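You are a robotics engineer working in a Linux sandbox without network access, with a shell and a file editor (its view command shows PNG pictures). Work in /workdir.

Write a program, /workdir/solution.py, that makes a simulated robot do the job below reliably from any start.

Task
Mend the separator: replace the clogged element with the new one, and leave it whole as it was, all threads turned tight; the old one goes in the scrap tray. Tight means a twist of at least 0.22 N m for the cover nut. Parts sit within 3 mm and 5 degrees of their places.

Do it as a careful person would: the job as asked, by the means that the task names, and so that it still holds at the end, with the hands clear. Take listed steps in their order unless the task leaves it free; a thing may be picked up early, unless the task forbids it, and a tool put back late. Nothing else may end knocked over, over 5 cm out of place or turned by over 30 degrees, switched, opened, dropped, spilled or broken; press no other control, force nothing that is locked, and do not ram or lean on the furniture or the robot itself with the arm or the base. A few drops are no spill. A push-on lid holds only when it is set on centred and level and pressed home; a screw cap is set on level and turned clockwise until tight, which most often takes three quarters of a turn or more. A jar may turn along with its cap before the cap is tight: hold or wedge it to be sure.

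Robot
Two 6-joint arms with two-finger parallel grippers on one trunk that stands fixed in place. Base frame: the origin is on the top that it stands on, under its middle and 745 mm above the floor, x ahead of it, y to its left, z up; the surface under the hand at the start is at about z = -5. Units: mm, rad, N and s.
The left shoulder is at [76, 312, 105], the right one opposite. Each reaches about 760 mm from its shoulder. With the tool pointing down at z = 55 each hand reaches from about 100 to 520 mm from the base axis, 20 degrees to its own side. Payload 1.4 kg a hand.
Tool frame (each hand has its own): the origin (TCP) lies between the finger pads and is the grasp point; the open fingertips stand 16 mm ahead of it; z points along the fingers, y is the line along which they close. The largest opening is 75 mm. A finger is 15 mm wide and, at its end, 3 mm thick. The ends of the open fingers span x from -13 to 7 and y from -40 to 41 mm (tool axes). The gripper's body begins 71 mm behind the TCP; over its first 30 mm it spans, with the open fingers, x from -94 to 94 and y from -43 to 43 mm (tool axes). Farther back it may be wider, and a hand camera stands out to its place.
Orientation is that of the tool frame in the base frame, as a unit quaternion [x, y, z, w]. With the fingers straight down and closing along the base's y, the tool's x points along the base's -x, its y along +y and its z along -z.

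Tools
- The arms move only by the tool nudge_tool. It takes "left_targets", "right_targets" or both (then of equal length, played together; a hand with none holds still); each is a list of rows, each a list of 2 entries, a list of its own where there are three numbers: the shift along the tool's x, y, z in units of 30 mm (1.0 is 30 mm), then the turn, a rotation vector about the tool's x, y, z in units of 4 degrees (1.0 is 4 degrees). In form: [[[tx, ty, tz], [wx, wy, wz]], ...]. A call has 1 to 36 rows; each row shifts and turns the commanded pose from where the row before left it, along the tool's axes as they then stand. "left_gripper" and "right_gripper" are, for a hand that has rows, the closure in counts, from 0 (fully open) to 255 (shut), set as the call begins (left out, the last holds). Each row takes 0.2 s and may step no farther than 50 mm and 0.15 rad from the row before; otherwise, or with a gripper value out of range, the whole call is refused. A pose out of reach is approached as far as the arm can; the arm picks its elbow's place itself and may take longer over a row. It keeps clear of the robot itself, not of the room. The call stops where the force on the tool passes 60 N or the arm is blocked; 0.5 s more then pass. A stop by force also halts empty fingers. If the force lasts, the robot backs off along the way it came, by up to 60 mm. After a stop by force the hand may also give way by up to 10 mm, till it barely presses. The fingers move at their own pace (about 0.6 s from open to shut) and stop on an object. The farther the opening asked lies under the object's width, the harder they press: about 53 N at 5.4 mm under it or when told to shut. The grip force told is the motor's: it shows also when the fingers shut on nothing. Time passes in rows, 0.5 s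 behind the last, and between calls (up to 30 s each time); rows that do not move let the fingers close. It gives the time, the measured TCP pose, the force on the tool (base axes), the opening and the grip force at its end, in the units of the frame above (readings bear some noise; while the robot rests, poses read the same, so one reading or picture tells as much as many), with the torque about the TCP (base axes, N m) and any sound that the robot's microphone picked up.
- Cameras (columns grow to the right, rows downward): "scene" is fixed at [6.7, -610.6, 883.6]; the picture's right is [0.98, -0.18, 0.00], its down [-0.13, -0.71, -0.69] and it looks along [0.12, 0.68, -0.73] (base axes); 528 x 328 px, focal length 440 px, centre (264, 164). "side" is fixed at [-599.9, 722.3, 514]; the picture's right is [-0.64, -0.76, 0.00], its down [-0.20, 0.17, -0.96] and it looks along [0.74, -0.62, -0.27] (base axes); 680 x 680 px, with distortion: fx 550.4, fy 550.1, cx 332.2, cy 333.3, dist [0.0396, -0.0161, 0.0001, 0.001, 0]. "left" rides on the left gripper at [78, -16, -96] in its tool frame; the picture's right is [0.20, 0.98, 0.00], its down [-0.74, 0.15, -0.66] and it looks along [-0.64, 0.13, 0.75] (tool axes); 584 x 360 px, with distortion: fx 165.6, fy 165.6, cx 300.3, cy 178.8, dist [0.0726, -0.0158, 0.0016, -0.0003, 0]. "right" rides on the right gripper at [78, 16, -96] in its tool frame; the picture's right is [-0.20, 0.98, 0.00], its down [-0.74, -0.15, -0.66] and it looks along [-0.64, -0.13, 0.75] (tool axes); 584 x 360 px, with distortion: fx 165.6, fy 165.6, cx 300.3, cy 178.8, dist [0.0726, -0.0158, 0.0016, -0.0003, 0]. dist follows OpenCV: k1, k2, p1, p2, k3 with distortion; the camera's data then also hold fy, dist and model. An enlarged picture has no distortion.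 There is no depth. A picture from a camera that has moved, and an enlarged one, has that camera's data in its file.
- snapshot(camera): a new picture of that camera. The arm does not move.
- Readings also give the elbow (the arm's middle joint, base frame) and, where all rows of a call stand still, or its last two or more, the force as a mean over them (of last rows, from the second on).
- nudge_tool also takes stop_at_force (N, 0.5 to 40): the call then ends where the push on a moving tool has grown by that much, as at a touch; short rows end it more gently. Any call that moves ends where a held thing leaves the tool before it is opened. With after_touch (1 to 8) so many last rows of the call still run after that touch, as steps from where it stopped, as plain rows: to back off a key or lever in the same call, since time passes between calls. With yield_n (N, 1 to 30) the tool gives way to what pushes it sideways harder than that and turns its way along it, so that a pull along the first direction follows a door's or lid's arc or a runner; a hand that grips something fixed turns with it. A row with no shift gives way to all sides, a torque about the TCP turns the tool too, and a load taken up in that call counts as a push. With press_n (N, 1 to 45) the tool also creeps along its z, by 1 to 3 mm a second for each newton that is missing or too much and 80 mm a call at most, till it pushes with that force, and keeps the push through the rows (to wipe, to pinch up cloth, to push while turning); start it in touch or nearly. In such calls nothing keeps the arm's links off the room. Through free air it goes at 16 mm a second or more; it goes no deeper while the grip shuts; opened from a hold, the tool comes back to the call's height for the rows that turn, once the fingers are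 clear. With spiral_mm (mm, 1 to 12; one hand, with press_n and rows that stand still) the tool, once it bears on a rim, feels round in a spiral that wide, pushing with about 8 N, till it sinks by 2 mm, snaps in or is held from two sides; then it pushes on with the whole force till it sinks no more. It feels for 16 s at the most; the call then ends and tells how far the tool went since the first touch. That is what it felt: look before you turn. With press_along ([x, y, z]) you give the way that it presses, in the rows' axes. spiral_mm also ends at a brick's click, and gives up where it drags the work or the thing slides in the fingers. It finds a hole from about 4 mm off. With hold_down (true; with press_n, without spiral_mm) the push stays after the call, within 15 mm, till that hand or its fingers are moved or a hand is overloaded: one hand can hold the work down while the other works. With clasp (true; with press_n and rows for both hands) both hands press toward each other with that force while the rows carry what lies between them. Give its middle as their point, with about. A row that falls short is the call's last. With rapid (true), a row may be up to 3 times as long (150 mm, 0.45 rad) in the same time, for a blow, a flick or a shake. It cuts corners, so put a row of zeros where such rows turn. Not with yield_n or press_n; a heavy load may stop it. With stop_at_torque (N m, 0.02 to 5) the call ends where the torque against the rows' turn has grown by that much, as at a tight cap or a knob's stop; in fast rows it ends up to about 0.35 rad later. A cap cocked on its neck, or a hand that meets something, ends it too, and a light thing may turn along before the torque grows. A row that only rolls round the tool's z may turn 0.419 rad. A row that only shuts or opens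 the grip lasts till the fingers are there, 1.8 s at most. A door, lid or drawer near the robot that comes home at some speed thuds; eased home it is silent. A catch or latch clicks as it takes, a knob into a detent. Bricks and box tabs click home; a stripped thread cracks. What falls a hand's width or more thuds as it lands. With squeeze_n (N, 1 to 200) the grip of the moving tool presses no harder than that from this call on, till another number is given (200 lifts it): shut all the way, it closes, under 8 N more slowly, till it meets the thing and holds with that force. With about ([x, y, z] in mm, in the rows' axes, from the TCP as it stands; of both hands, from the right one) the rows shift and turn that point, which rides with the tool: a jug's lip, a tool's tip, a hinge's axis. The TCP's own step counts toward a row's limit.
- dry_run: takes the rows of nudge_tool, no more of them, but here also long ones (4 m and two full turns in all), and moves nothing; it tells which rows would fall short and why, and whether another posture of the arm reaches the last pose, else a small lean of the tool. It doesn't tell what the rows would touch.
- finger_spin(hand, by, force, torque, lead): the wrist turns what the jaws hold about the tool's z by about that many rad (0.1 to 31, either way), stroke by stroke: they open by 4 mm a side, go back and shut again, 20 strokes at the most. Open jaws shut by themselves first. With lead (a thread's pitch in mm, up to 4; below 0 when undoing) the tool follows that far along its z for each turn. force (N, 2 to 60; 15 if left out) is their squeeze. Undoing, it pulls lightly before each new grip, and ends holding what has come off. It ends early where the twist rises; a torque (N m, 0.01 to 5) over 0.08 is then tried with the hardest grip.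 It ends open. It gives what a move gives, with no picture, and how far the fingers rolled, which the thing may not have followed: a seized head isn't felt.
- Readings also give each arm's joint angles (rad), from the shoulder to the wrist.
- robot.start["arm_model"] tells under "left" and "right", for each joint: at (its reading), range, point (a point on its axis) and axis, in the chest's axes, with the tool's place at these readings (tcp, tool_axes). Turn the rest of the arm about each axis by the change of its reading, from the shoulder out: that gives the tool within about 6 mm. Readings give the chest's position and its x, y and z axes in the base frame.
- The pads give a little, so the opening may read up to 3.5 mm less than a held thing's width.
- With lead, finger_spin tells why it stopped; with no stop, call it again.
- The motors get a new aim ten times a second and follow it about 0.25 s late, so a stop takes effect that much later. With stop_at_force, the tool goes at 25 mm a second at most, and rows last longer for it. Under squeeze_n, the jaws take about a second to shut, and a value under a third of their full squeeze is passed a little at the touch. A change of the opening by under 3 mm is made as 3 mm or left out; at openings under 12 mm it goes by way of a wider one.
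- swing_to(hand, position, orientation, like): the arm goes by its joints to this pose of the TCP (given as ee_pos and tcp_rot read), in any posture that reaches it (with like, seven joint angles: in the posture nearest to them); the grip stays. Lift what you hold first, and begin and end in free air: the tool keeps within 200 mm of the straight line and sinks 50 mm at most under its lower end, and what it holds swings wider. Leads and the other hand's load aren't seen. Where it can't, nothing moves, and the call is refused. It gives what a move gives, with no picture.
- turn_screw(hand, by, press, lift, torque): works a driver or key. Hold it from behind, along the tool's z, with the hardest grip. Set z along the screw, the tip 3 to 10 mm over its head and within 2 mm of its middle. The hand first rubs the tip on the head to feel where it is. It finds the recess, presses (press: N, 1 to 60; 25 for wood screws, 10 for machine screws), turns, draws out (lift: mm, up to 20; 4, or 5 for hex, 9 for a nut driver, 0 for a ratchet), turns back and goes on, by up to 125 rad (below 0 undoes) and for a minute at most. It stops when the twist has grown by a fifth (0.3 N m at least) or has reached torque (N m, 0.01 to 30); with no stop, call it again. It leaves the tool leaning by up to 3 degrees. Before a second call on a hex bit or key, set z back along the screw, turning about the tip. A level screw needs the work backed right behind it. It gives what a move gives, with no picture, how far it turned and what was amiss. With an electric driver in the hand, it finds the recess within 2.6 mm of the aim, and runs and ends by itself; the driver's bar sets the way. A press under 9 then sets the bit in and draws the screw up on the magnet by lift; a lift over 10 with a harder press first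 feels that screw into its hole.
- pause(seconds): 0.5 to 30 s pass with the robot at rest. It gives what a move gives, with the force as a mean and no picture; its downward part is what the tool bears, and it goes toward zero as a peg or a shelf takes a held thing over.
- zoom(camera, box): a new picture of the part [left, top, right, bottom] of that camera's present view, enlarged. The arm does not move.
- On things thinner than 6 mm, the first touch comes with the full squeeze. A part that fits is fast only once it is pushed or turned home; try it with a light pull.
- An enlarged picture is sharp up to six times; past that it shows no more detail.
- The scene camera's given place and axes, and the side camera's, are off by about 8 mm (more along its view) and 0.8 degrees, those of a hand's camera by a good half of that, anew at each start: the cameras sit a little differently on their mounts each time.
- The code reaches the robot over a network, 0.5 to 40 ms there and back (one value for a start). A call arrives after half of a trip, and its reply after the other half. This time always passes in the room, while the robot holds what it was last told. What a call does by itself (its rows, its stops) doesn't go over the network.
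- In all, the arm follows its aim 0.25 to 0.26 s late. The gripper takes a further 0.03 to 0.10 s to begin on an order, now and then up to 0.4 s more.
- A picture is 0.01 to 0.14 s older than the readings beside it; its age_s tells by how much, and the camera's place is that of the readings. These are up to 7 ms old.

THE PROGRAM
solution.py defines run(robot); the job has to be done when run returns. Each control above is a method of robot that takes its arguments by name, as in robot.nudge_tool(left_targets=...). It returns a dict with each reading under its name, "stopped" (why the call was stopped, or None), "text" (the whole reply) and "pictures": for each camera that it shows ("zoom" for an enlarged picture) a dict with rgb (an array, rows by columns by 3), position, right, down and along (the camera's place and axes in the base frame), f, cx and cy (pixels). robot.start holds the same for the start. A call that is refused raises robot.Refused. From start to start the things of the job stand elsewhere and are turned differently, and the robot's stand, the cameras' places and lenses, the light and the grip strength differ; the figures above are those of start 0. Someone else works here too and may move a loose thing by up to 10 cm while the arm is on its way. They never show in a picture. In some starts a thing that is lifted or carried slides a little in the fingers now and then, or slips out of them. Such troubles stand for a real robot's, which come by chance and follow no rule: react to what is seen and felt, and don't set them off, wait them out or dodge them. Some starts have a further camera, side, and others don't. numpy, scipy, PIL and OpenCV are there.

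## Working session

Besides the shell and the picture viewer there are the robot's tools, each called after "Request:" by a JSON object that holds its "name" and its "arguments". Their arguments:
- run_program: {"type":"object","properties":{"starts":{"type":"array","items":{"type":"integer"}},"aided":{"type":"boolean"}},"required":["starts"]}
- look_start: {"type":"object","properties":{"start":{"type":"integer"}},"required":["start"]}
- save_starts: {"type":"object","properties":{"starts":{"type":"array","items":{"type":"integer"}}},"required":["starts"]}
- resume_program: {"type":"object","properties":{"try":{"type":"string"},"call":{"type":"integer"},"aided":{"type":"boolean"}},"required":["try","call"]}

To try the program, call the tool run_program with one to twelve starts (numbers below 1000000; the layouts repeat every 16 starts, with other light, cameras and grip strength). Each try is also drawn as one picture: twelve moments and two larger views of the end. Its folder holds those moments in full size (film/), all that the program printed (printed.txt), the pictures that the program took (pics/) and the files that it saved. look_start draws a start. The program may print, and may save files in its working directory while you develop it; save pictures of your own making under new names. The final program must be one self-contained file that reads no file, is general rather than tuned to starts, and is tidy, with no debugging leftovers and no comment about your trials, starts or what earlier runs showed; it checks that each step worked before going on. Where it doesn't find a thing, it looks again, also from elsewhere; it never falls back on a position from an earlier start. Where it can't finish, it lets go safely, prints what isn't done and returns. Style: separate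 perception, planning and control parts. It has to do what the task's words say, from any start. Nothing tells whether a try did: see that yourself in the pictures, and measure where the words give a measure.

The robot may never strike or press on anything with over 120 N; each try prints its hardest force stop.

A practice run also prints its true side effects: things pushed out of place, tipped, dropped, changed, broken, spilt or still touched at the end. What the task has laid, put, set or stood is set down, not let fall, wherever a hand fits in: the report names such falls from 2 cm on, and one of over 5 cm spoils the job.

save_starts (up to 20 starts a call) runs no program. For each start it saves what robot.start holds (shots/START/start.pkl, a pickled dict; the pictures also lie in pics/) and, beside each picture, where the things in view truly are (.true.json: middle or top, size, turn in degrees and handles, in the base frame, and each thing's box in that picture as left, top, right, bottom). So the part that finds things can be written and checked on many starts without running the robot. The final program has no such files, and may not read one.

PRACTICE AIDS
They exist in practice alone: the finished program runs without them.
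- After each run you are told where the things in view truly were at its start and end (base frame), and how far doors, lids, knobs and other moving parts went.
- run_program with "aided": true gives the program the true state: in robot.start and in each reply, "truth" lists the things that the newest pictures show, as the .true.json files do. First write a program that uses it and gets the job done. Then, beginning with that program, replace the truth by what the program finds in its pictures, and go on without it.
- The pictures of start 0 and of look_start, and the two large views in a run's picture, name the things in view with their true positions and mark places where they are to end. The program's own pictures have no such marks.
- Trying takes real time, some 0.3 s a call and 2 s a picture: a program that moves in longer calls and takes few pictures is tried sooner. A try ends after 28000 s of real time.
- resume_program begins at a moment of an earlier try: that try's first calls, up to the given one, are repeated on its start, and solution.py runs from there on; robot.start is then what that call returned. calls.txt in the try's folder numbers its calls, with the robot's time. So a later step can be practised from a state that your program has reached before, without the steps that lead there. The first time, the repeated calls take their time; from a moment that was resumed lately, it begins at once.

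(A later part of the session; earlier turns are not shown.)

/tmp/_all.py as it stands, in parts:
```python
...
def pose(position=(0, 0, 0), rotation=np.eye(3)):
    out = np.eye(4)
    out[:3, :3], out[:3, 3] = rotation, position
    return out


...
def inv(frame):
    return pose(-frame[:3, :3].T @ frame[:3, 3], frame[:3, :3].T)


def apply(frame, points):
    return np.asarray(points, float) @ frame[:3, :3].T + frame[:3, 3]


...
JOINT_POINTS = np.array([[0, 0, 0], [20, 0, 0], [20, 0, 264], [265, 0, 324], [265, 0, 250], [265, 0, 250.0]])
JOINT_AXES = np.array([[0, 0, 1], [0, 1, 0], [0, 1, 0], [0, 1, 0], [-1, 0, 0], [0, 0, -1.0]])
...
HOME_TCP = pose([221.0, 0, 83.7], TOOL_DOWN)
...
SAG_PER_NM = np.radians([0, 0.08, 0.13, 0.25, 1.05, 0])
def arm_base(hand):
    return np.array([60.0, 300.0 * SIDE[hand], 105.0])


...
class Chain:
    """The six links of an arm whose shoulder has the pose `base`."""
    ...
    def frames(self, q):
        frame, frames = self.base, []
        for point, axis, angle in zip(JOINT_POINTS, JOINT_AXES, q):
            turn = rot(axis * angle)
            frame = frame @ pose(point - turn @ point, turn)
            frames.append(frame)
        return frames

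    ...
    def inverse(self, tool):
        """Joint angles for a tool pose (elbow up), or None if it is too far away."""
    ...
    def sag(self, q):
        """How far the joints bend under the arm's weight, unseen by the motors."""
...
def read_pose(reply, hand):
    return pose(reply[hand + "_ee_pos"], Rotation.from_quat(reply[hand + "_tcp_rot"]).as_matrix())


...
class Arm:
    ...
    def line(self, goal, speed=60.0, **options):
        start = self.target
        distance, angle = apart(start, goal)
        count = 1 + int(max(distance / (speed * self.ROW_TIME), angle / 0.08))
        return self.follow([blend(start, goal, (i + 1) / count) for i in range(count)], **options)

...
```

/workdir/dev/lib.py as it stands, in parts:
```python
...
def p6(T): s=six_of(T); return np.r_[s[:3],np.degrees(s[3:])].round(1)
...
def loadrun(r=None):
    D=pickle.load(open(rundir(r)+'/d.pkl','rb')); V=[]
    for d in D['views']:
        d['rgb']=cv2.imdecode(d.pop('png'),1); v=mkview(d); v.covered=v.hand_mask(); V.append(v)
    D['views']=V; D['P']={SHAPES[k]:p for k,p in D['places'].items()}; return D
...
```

```bash
cd /workdir/dev && python -c "import matplotlib; print(matplotlib.__version__)"; cat > t23.py <<'E'
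from lib import *
D=loadrun('016'); R=Chain(pose(arm_base('right')))
A=np.degrees([R.inverse(l['aim']) for l in D['log']]); Q=np.degrees([R.inverse(read_pose(l['r'],'right')) for l in D['log']]); J=np.degrees([l['r']['right_joint angles'] for l in D['log']])
for j in range(6):
    c=np.linalg.lstsq(np.c_[J,np.ones(len(J))],Q[:,j],rcond=None)[0]; print(c, np.std(np.c_[J,np.ones(len(J))]@c-Q[:,j]).round(3))
im=np.full((6*170,1500,3),255,np.uint8)
for j in range(6):
    y0=170*j+85
    for k in(-2,-1,0,1,2): cv2.line(im,(0,y0-k*40),(1500,y0-k*40),(200,200,200) if k else (0,0,0))
    for i in range(1,len(A)):
        d=A[i,j]-A[i-1,j]
        cv2.circle(im,(6*i,int(y0-40*(A[i,j]-Q[i,j]))),2 if abs(d)<.5 else 3,(0,0,255) if d>.01 else (255,0,0) if d<-.01 else (0,160,0),-1)
cv2.imwrite('../v/a.png',im)
E
python t23.py
```

```text
[ 1.   -0.   -0.   -0.    0.    0.   -0.   -0.11] 0.056
[-0.    1.01 -0.    0.01  0.01 -0.03  0.02  1.14] 0.056
[ -0.    -0.01   0.     0.99  -0.01   0.02  -0.01 -90.53] 0.075
[  0.     0.01   0.     0.     1.    -0.01   0.01 -89.65] 0.083
[  0.     0.     0.     0.    -0.     0.99   0.   -89.69] 0.093
[ 0.   -0.01  0.   -0.02 -0.03  0.05  0.96 -2.24] 0.055Traceback (most recent call last):
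  File "<string>", line 1, in <module>
    import matplotlib; print(matplotlib.__version__)
    ^^^^^^^^^^^^^^^^^
ModuleNotFoundError: No module named 'matplotlib'
```

View /workdir/v/a.png

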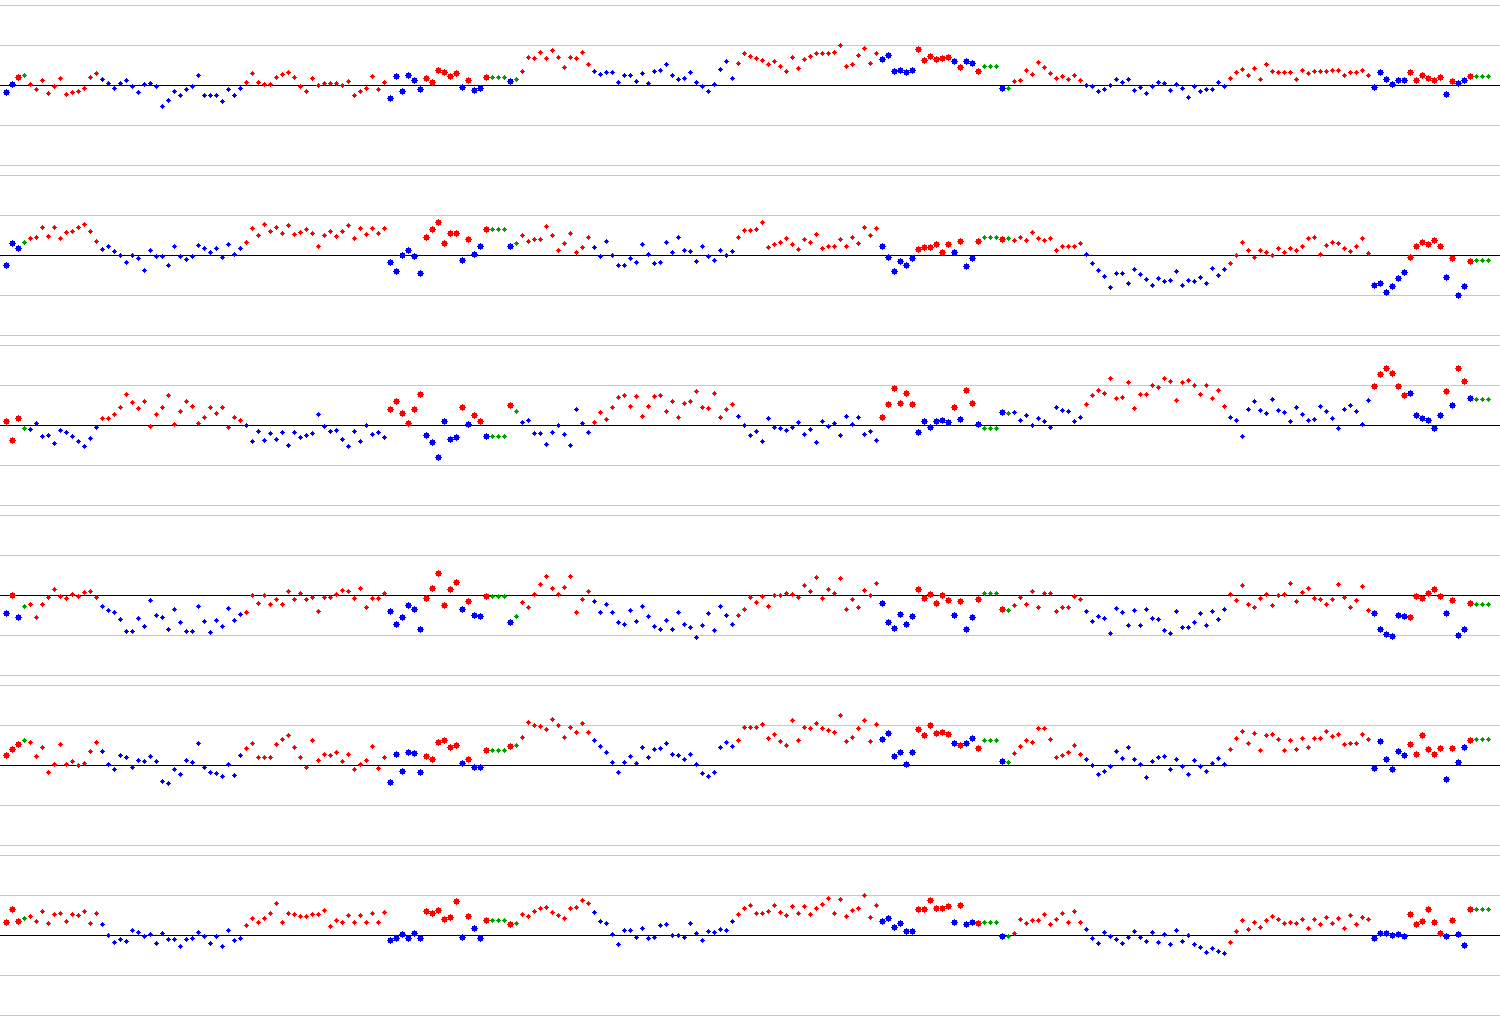

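```bash
cd /workdir/dev && cat > t23.py <<'E'
from lib import *
D=loadrun('016'); R=Chain(pose(arm_base('right')))
L=D['log']
A=np.degrees([R.inverse(l['aim']) for l in L]); Q=np.degrees([R.inverse(read_pose(l['r'],'right')) for l in L]); J=np.degrees([l['r']['right_joint angles'] for l in L])[:,[0,1,3,4,5,6]]-[0,0,90,90,90,0]
print((J-Q).mean(0),(J-Q).std(0))
def jac(q):
    F=R.frames(q); T=F[-1]@HOME_TCP
    return np.array([np.r_[np.cross(f[:3,:3]@a,(T[:3,3]-apply(f,p))/1000),f[:3,:3]@a] for f,p,a in zip(F,JOINT_POINTS,JOINT_AXES)])
TAU=np.array([jac(np.radians(q))@np.r_[l['r']['right_wrist_force'],l['r']['right_ft_torque']] for q,l in zip(Q,L)])
def plot(Y,sc,out):
  im=np.full((6*170,1500,3),255,np.uint8)
  for j in range(6):
    y0=170*j+85
    for k in(-2,-1,0,1,2): cv2.line(im,(0,y0-k*40),(1500,y0-k*40),(200,200,200) if k else (0,0,0))
    for i in range(1,len(A)):
        d=A[i,j]-A[i-1,j]
        cv2.circle(im,(6*i,int(y0-40*Y[i,j]/sc[j])),2 if abs(d)<.5 else 3,(0,0,255) if d>.01 else (255,0,0) if d<-.01 else (0,160,0),-1)
  cv2.imwrite(out,im)
plot(-TAU,[1,1,1,.3,.3,.1],'../v/a.png')
for i in range(5,45): print(i,p6(inv(L[i]['aim'])@read_pose(L[i]['r'],'right')),(A-J)[i].round(2),(J[i]-J[i-1]).round(2),TAU[i].round(2))
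E
python t23.py
```

```text
[ 0.   -0.    0.01 -0.01  0.01  0.  ] [0.06 0.06 0.08 0.08 0.09 0.06]
5 [ 0.2  1.3 -2.3 -0.5 -0.1 -0.5] [ 0.02  0.53 -0.19 -0.21  0.52  0.46] [0.52 0.   0.   0.   0.29 0.17] [-0.31  0.23  0.09 -0.04  0.15 -0.07]
6 [ 0.6  1.2 -3.  -0.3  0.1 -0.4] [-0.13  0.44 -0.04 -0.54  0.26  0.42] [ 0.4   0.34 -0.4   0.57  0.52  0.29] [ 0.21  0.37  0.94  0.6  -0.13 -0.01]
7 [ 0.6  0.3 -3.3 -0.3 -0.2 -0.5] [ 0.12  0.69 -0.29 -0.17  0.28  0.56] [ 0.    0.    0.   -0.11  0.23  0.11] [ 0.25 -0.42 -0.4  -0.07 -0.12  0.03]
8 [ 0.6  0.7 -1.9  0.  -0.1 -0.4] [-0.21  0.37 -0.14 -0.27 -0.27  0.29] [ 0.57  0.57 -0.4   0.34  0.8   0.52] [-0.45  1.23  2.75  1.68  0.18 -0.18]
9 [ 0.3 -0.  -2.6 -0.  -0.4 -0.5] [-0.07  0.62 -0.39  0.1  -0.02  0.54] [ 0.11  0.    0.   -0.11  0.    0.  ] [-0.2  -0.14 -0.07  0.04  0.07 -0.04]
10 [-0.2  0.1 -2.  -0.4 -0.2 -0.4] [ 0.06  0.46 -0.24 -0.05  0.46  0.5 ] [ 0.11  0.4  -0.4   0.4  -0.23  0.29] [-0.8  -0.47 -1.51 -1.07  0.34 -0.17]
11 [-0.2  1.4 -2.7 -0.2 -0.3 -0.5] [-0.26  0.43  0.02 -0.32  0.02  0.35] [ 0.57  0.29 -0.52  0.52  0.69  0.4 ] [-0.21  0.2   0.75  0.55  0.07 -0.08]
12 [-0.   1.1 -2.6 -0.2 -0.3 -0.6] [-0.12  0.56 -0.23  0.05  0.15  0.49] [ 0.11  0.11  0.   -0.11  0.11  0.11] [-0.29  0.06  0.26  0.2   0.11 -0.06]
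13 [ 0.7  0.6 -2.8 -0.1 -0.2 -0.6] [-0.16  0.64 -0.36 -0.1  -0.11  0.45] [ 0.29  0.17 -0.11  0.4   0.52  0.29] [-0.    0.45  0.72  0.4  -0.03 -0.09]
14 [ 0.9  0.2 -2.9 -0.1 -0.3 -0.6] [-0.14  0.78 -0.61  0.15  0.02  0.59] [0.23 0.11 0.   0.   0.11 0.11] [-0.5   0.35  0.66  0.37  0.22 -0.09]
15 [ 0.1 -0.4 -2.4 -0.2 -0.3 -0.2] [ 0.11  0.63 -0.35 -0.01  0.27  0.26] [ 0.    0.4  -0.52  0.4   0.    0.57] [-0.06  0.5   0.91  0.54  0.02 -0.04]
16 [-0.5 -0.6 -1.9 -0.3 -0.2 -0.4] [ 0.3   0.36 -0.02 -0.16  0.52  0.51] [ 0.06  0.52 -0.57  0.4   0.    0.  ] [-0.28  0.81  2.13  1.4   0.12 -0.01]
17 [-0.4 -0.  -1.5 -0.2 -0.  -0.2] [ 0.05  0.11  0.23 -0.41  0.27  0.26] [0. 0. 0. 0. 0. 0.] [-0.25  0.09  0.12  0.03  0.08 -0.05]
18 [-0.2 -0.2 -2.   0.   0.   0. ] [ 0.09  0.15  0.08 -0.26  0.02  0.01] [-0.29 -0.29  0.4  -0.4   0.    0.  ] [ 0.28  0.83  1.39  0.73 -0.1   0.1 ]
19 [-0.1  0.4 -1.5  0.   0.1  0.1] [-0.16  0.01  0.33 -0.51 -0.23 -0.24] [ 0.   -0.11  0.    0.    0.    0.  ] [ 0.13 -0.18 -0.61 -0.43 -0.04  0.03]
20 [-0.4  0.5 -1.6 -0.2  0.2  0.1] [-0.01 -0.01  0.46 -0.64  0.15 -0.09] [-0.4  -0.23  0.11 -0.11 -0.63 -0.4 ] [ 0.33 -0.08 -0.43 -0.32 -0.15  0.09]
21 [-0.6 -0.1 -1.7 -0.1  0.4  0.2] [ 0.14 -0.2   0.71 -0.89  0.19 -0.16] [-0.4  -0.06  0.    0.   -0.29 -0.17] [ 0.21 -0.28 -0.95 -0.66 -0.08  0.09]
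22 [ 0.1  0.1 -2.2  0.   0.4 -0.1] [ 0.01 -0.05  0.5  -0.85 -0.06  0.1 ] [-0.11 -0.4   0.46 -0.29  0.   -0.52] [ 0.29 -0.    0.18  0.2  -0.1   0.08]
23 [-0.1  1.5 -1.1 -0.3  0.3 -0.2] [-0.24 -0.19  0.52 -0.7  -0.02  0.02] [ 0.   -0.11  0.23 -0.4  -0.29 -0.17] [-0.48 -0.71 -2.43 -1.65  0.2  -0.19]
24 [ 0.6  0.3 -0.  -0.1  0.6  0. ] [-0.03 -0.44  0.6  -0.72 -0.04 -0.11] [-0.46  0.    0.17 -0.23 -0.23 -0.11] [ 0.23 -0.23 -0.76 -0.53 -0.1   0.08]
25 [ 0.5  0.5 -0.7 -0.2  0.1  0. ] [ 0.06  0.    0.05 -0.29  0.22 -0.07] [-0.34 -0.69  0.8  -0.69 -0.52 -0.29] [ 0.1  -0.11 -0.81 -0.64 -0.03  0.02]
26 [ 0.4  0.7 -0.9 -0.1  0.3  0.2] [-0.02 -0.13  0.36 -0.54  0.03 -0.21] [-0.17 -0.11 -0.06  0.   -0.06 -0.11] [ 0.27  0.24 -0.08 -0.19 -0.11  0.08]
27 [-0.5  2.1 -1.3 -0.   0.2 -0.3] [-0.44 -0.1   0.44 -0.62 -0.28  0.06] [ 0.17 -0.29  0.17 -0.17  0.06 -0.52] [-0.26 -1.   -2.59 -1.65  0.1  -0.16]
28 [-0.7  1.1 -1.2  0.1  0.4 -0.1] [-0.4  -0.23  0.69 -0.75 -0.47 -0.08] [-0.29 -0.11  0.   -0.11 -0.06 -0.11] [ 0.34  0.21 -0.16 -0.26 -0.16  0.09]
29 [ 0.6  0.9 -1.5 -0.   0.1  0. ] [-0.2   0.2   0.02 -0.37 -0.2  -0.04] [-0.46 -0.69  0.92 -0.63 -0.52 -0.29] [ 0.21 -0.62 -1.77 -1.14 -0.11  0.03]
30 [ 0.6  1.3 -1.2 -0.   0.4  0.2] [-0.22 -0.05  0.38 -0.62 -0.23 -0.18] [-0.23  0.   -0.11  0.   -0.23 -0.11] [-0.15  0.1  -0.11 -0.14  0.08 -0.02]
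31 [ 0.1  1.3 -1.6 -0.3  0.4  0.1] [-0.18 -0.07  0.52 -0.87  0.1  -0.14] [-0.29 -0.23  0.11  0.   -0.57 -0.29] [ 0.43 -0.36 -0.61 -0.33 -0.19  0.07]
32 [ 0.7  0.8 -1.8 -0.2  0.5  0.1] [-0.03  0.08  0.37 -0.83  0.08 -0.11] [-0.4  -0.4   0.4  -0.29 -0.23 -0.29] [ 0.45 -0.1  -0.9  -0.68 -0.2   0.09]
33 [ 0.2  0.2 -1.6 -0.3 -0.   0. ] [ 0.24  0.24  0.04 -0.28  0.51  0.05] [-0.52 -0.4   0.57 -0.8  -0.69 -0.4 ] [ 0.31 -0.19 -0.91 -0.63 -0.12  0.13]
34 [ 0.7  1.7 -1.9 -0.2  0.3 -0.1] [-0.3   0.27  0.07 -0.53 -0.14 -0.09] [ 0.29 -0.29  0.23  0.    0.4  -0.11] [-0.28  0.94  1.86  1.1   0.11 -0.07]
35 [ 0.5  1.4 -2.1 -0.1  0.4  0.1] [-0.26  0.14  0.32 -0.78 -0.27 -0.23] [-0.29 -0.11  0.    0.   -0.11 -0.11] [ 0.06  0.62  0.71  0.23 -0.02  0.03]
36 [ 0.1  1.3 -2.  -0.1  0.2 -0.1] [-0.23  0.17  0.16 -0.57 -0.18 -0.02] [-0.29 -0.29  0.4  -0.46 -0.34 -0.46] [-0.14 -0.54 -1.46 -0.92  0.02  0.04]
37 [ 0.2  2.1 -1.3 -0.1  0.4  0.1] [-0.48 -0.08  0.53 -0.82 -0.31 -0.27] [ 0.    0.   -0.11  0.   -0.11  0.  ] [ 0.49 -0.14 -0.59 -0.4  -0.27  0.12]
38 [ 0.9  0.9 -1.4 -0.1  0.1 -0.1] [-0.21  0.36 -0.14 -0.33 -0.05  0.11] [-0.52 -0.69  0.92 -0.74 -0.52 -0.63] [ 0.14  0.04  0.13  0.11 -0.05 -0.1 ]
39 [ 1.1  1.2 -1.  -0.   0.4  0. ] [-0.29  0.11  0.11 -0.58 -0.18 -0.14] [-0.17  0.    0.    0.   -0.11  0.  ] [ 0.18  0.31  0.47  0.23 -0.08  0.05]
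40 [ 0.5  1.6 -1.5 -0.3  0.2  0.1] [-0.2   0.15  0.19 -0.54  0.14 -0.1 ] [-0.34 -0.29  0.17 -0.29 -0.57 -0.29] [-0.42 -0.98 -2.58 -1.63  0.16 -0.17]
41 [ 0.7  0.9 -2.  -0.4  0.1 -0.2] [ 0.05  0.34 -0.06 -0.29  0.27  0.15] [0.   0.06 0.   0.   0.11 0.  ] [-0.2   0.92  2.17  1.3   0.09 -0.07]
42 [ 0.6 -0.2 -2.7 -0.3 -0.3 -0.3] [ 0.3   0.65 -0.31 -0.04  0.52  0.4 ] [ 0.   -0.06  0.    0.    0.    0.  ] [-0.3   0.39  0.57  0.28  0.13 -0.06]
43 [ 0.3  0.3 -2.5 -0.1 -0.1 -0.3] [ 0.04  0.5  -0.16 -0.31 -0.03  0.25] [ 0.52  0.4  -0.4   0.52  0.8   0.4 ] [-0.24  0.38  1.09  0.73  0.11 -0.08]
44 [-0.   0.4 -3.3 -0.1 -0.4 -0.4] [ 0.    0.75 -0.41  0.06  0.17  0.5 ] [ 0.29  0.    0.   -0.11  0.06  0.  ] [-0.31  0.26  0.41  0.22  0.14 -0.06]
```

View /workdir/v/a.png

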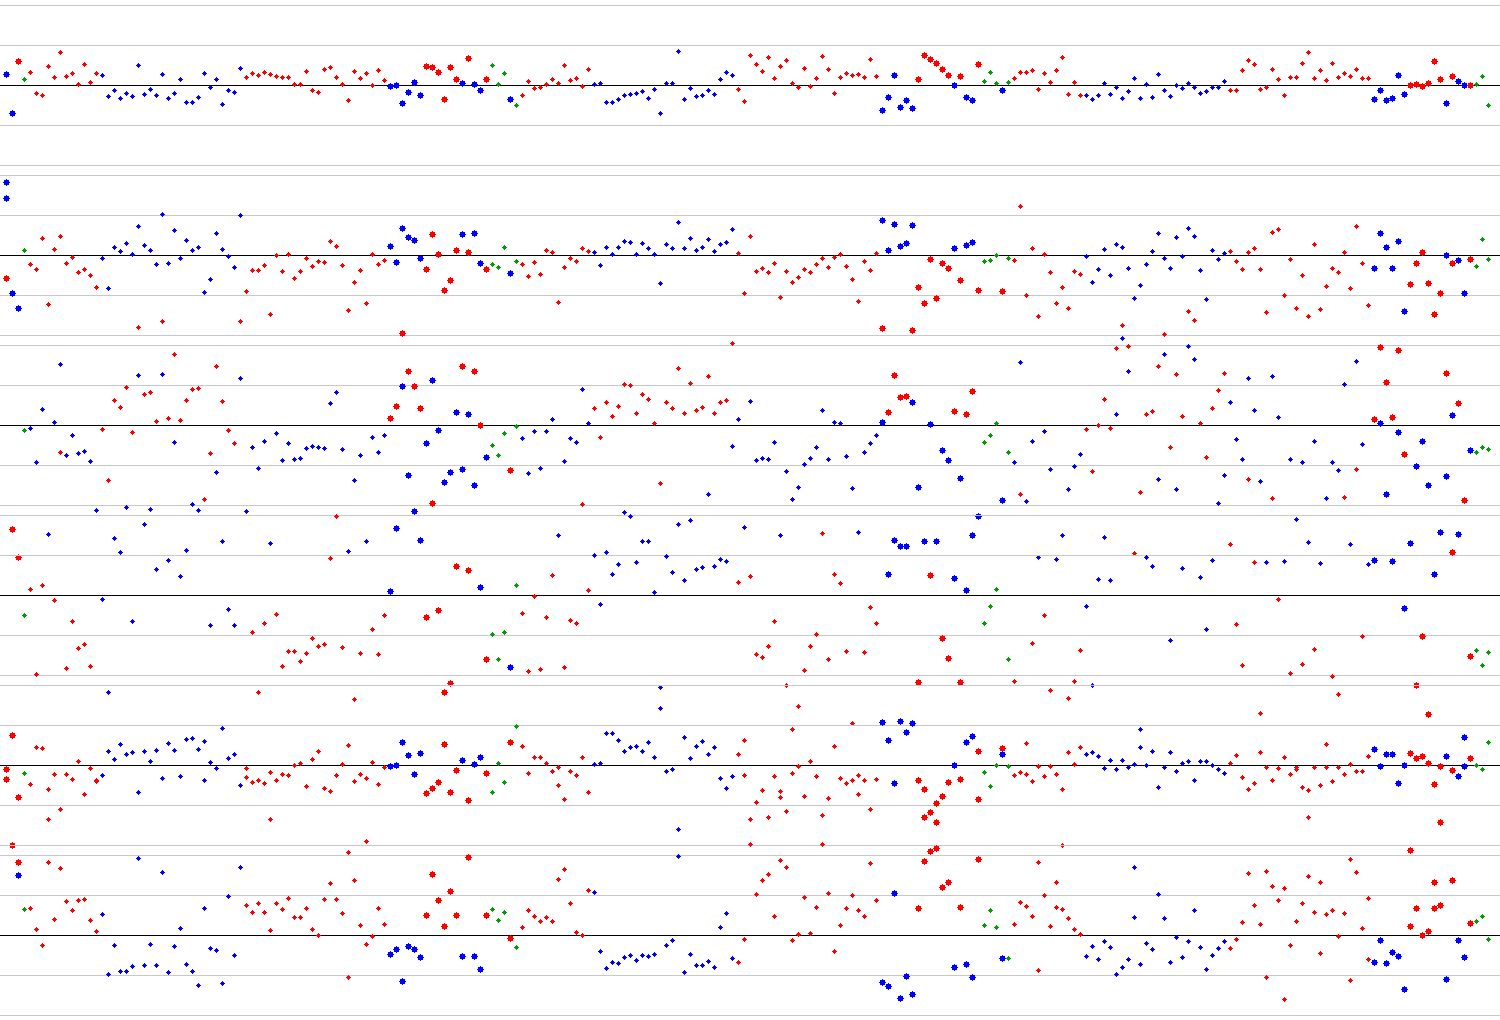

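```bash
cd /workdir/dev && cat > t24.py <<'E'
from lib import *
R=Chain(pose(arm_base('right')))
def jac(q):
    F=R.frames(q); T=F[-1]@HOME_TCP
    return np.array([np.r_[np.cross(f[:3,:3]@a,(T[:3,3]-apply(f,p))/1000),f[:3,:3]@a] for f,p,a in zip(F,JOINT_POINTS,JOINT_AXES)])
D=loadrun('015'); L=[l for l in D['log'] if l['hand']=='right']
for i,l in enumerate(L):
    if 418<l['r']['clock']<425:
        q=R.inverse(read_pose(l['r'],'right')); print(l['r']['clock'],np.degrees(R.inverse(l['aim'])-q),np.degrees(R.inverse(l['aim'])-R.inverse(L[i-1]['aim'])),jac(q)[:,2],l['r']['right_grasp_force'])
# regress on free moves of survey
for run in ('010','009','016'):
    D=loadrun(run); L=[l for l in D['log'] if l['hand']=='right' and len(l['aims'])>1]
    X=[];Y=[]
    for l in L:
        q=R.inverse(read_pose(l['r'],'right')); a=R.inverse(l['aim']); d=a-R.inverse(l['aims'][0])
        if abs(d).max()<1e-4: continue
        X.append(np.c_[np.ones(6),np.sign(d),R.sag(q)/np.maximum(SAG_PER_NM,1e-9)]); Y.append(np.degrees(a-q))
    X=np.array(X);Y=np.array(Y); print(run,len(X))
    for j in range(6):
        c=np.linalg.lstsq(X[:,j],Y[:,j],rcond=None)[0]; print(j,c,np.std(X[:,j]@c-Y[:,j]).round(2),Y[:,j].mean().round(2),X[:,j,2].mean().round(1),X[:,j,2].std().round(1))
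E
python t24.py
```

```text
418.8 [-0.04  0.72  0.02 -0.34  0.29  0.02] [ 0.07  2.36  0.9  -3.28  0.06  0.04] [ 0.   -0.34 -0.43 -0.18 -0.   -0.  ] 0.1
419.5 [-0.3   0.77  0.12 -0.55 -0.08  0.01] [-0.05 -0.01  0.4  -0.43 -0.04 -0.16] [ 0.   -0.34 -0.43 -0.18 -0.   -0.  ] 0.0
422.2 [-0.13  0.6  -0.08 -0.25  0.25  0.11] [0. 0. 0. 0. 0. 0.] [ 0.   -0.34 -0.43 -0.18 -0.   -0.  ] 35.1
424.4 [-0.01  0.1  -1.37 -1.11  0.45  0.11] [ -0.2   -0.54 -11.04  11.6   -0.17  -0.1 ] [ 0.   -0.33 -0.43 -0.17 -0.   -0.  ] 35.0
010 27
0 [0.04 0.13 0.  ] 0.76 0.1 0.0 0.0
1 [0.12 0.16 0.03] 0.28 0.22 3.3 2.6
2 [ 0.75  0.29 -0.19] 0.37 -0.22 5.1 0.6
3 [ 0.16  0.1  -0.14] 0.28 0.0 1.0 0.3
4 [0.07 0.36 0.59] 0.66 0.12 0.1 0.3
5 [0.12 0.15 0.  ] 0.5 0.1 0.0 0.0
009 28
0 [-0.08  0.1   0.  ] 0.24 -0.04 0.0 0.0
1 [-0.01  0.17  0.04] 0.21 0.12 3.6 2.6
2 [-0.09  0.33  0.02] 0.27 -0.01 5.1 0.6
3 [ 0.13  0.17 -0.23] 0.28 -0.1 0.9 0.4
4 [ 0.06  0.2  -0.05] 0.25 0.09 0.1 0.3
5 [0.14 0.22 0.  ] 0.25 0.12 0.0 0.0
016 20
0 [0.15 0.06 0.  ] 0.24 0.13 0.0 0.0
1 [ 0.38  0.23 -0.07] 0.28 -0.02 4.6 3.0
2 [-9.07  0.2   1.48] 0.24 0.38 6.3 0.2
3 [ 0.1   0.23 -0.35] 0.16 -0.43 1.4 0.1
4 [ 0.32  0.12 -1.1 ] 0.24 0.29 0.0 0.1
5 [0.25 0.19 0.  ] 0.17 0.25 0.0 0.0
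```

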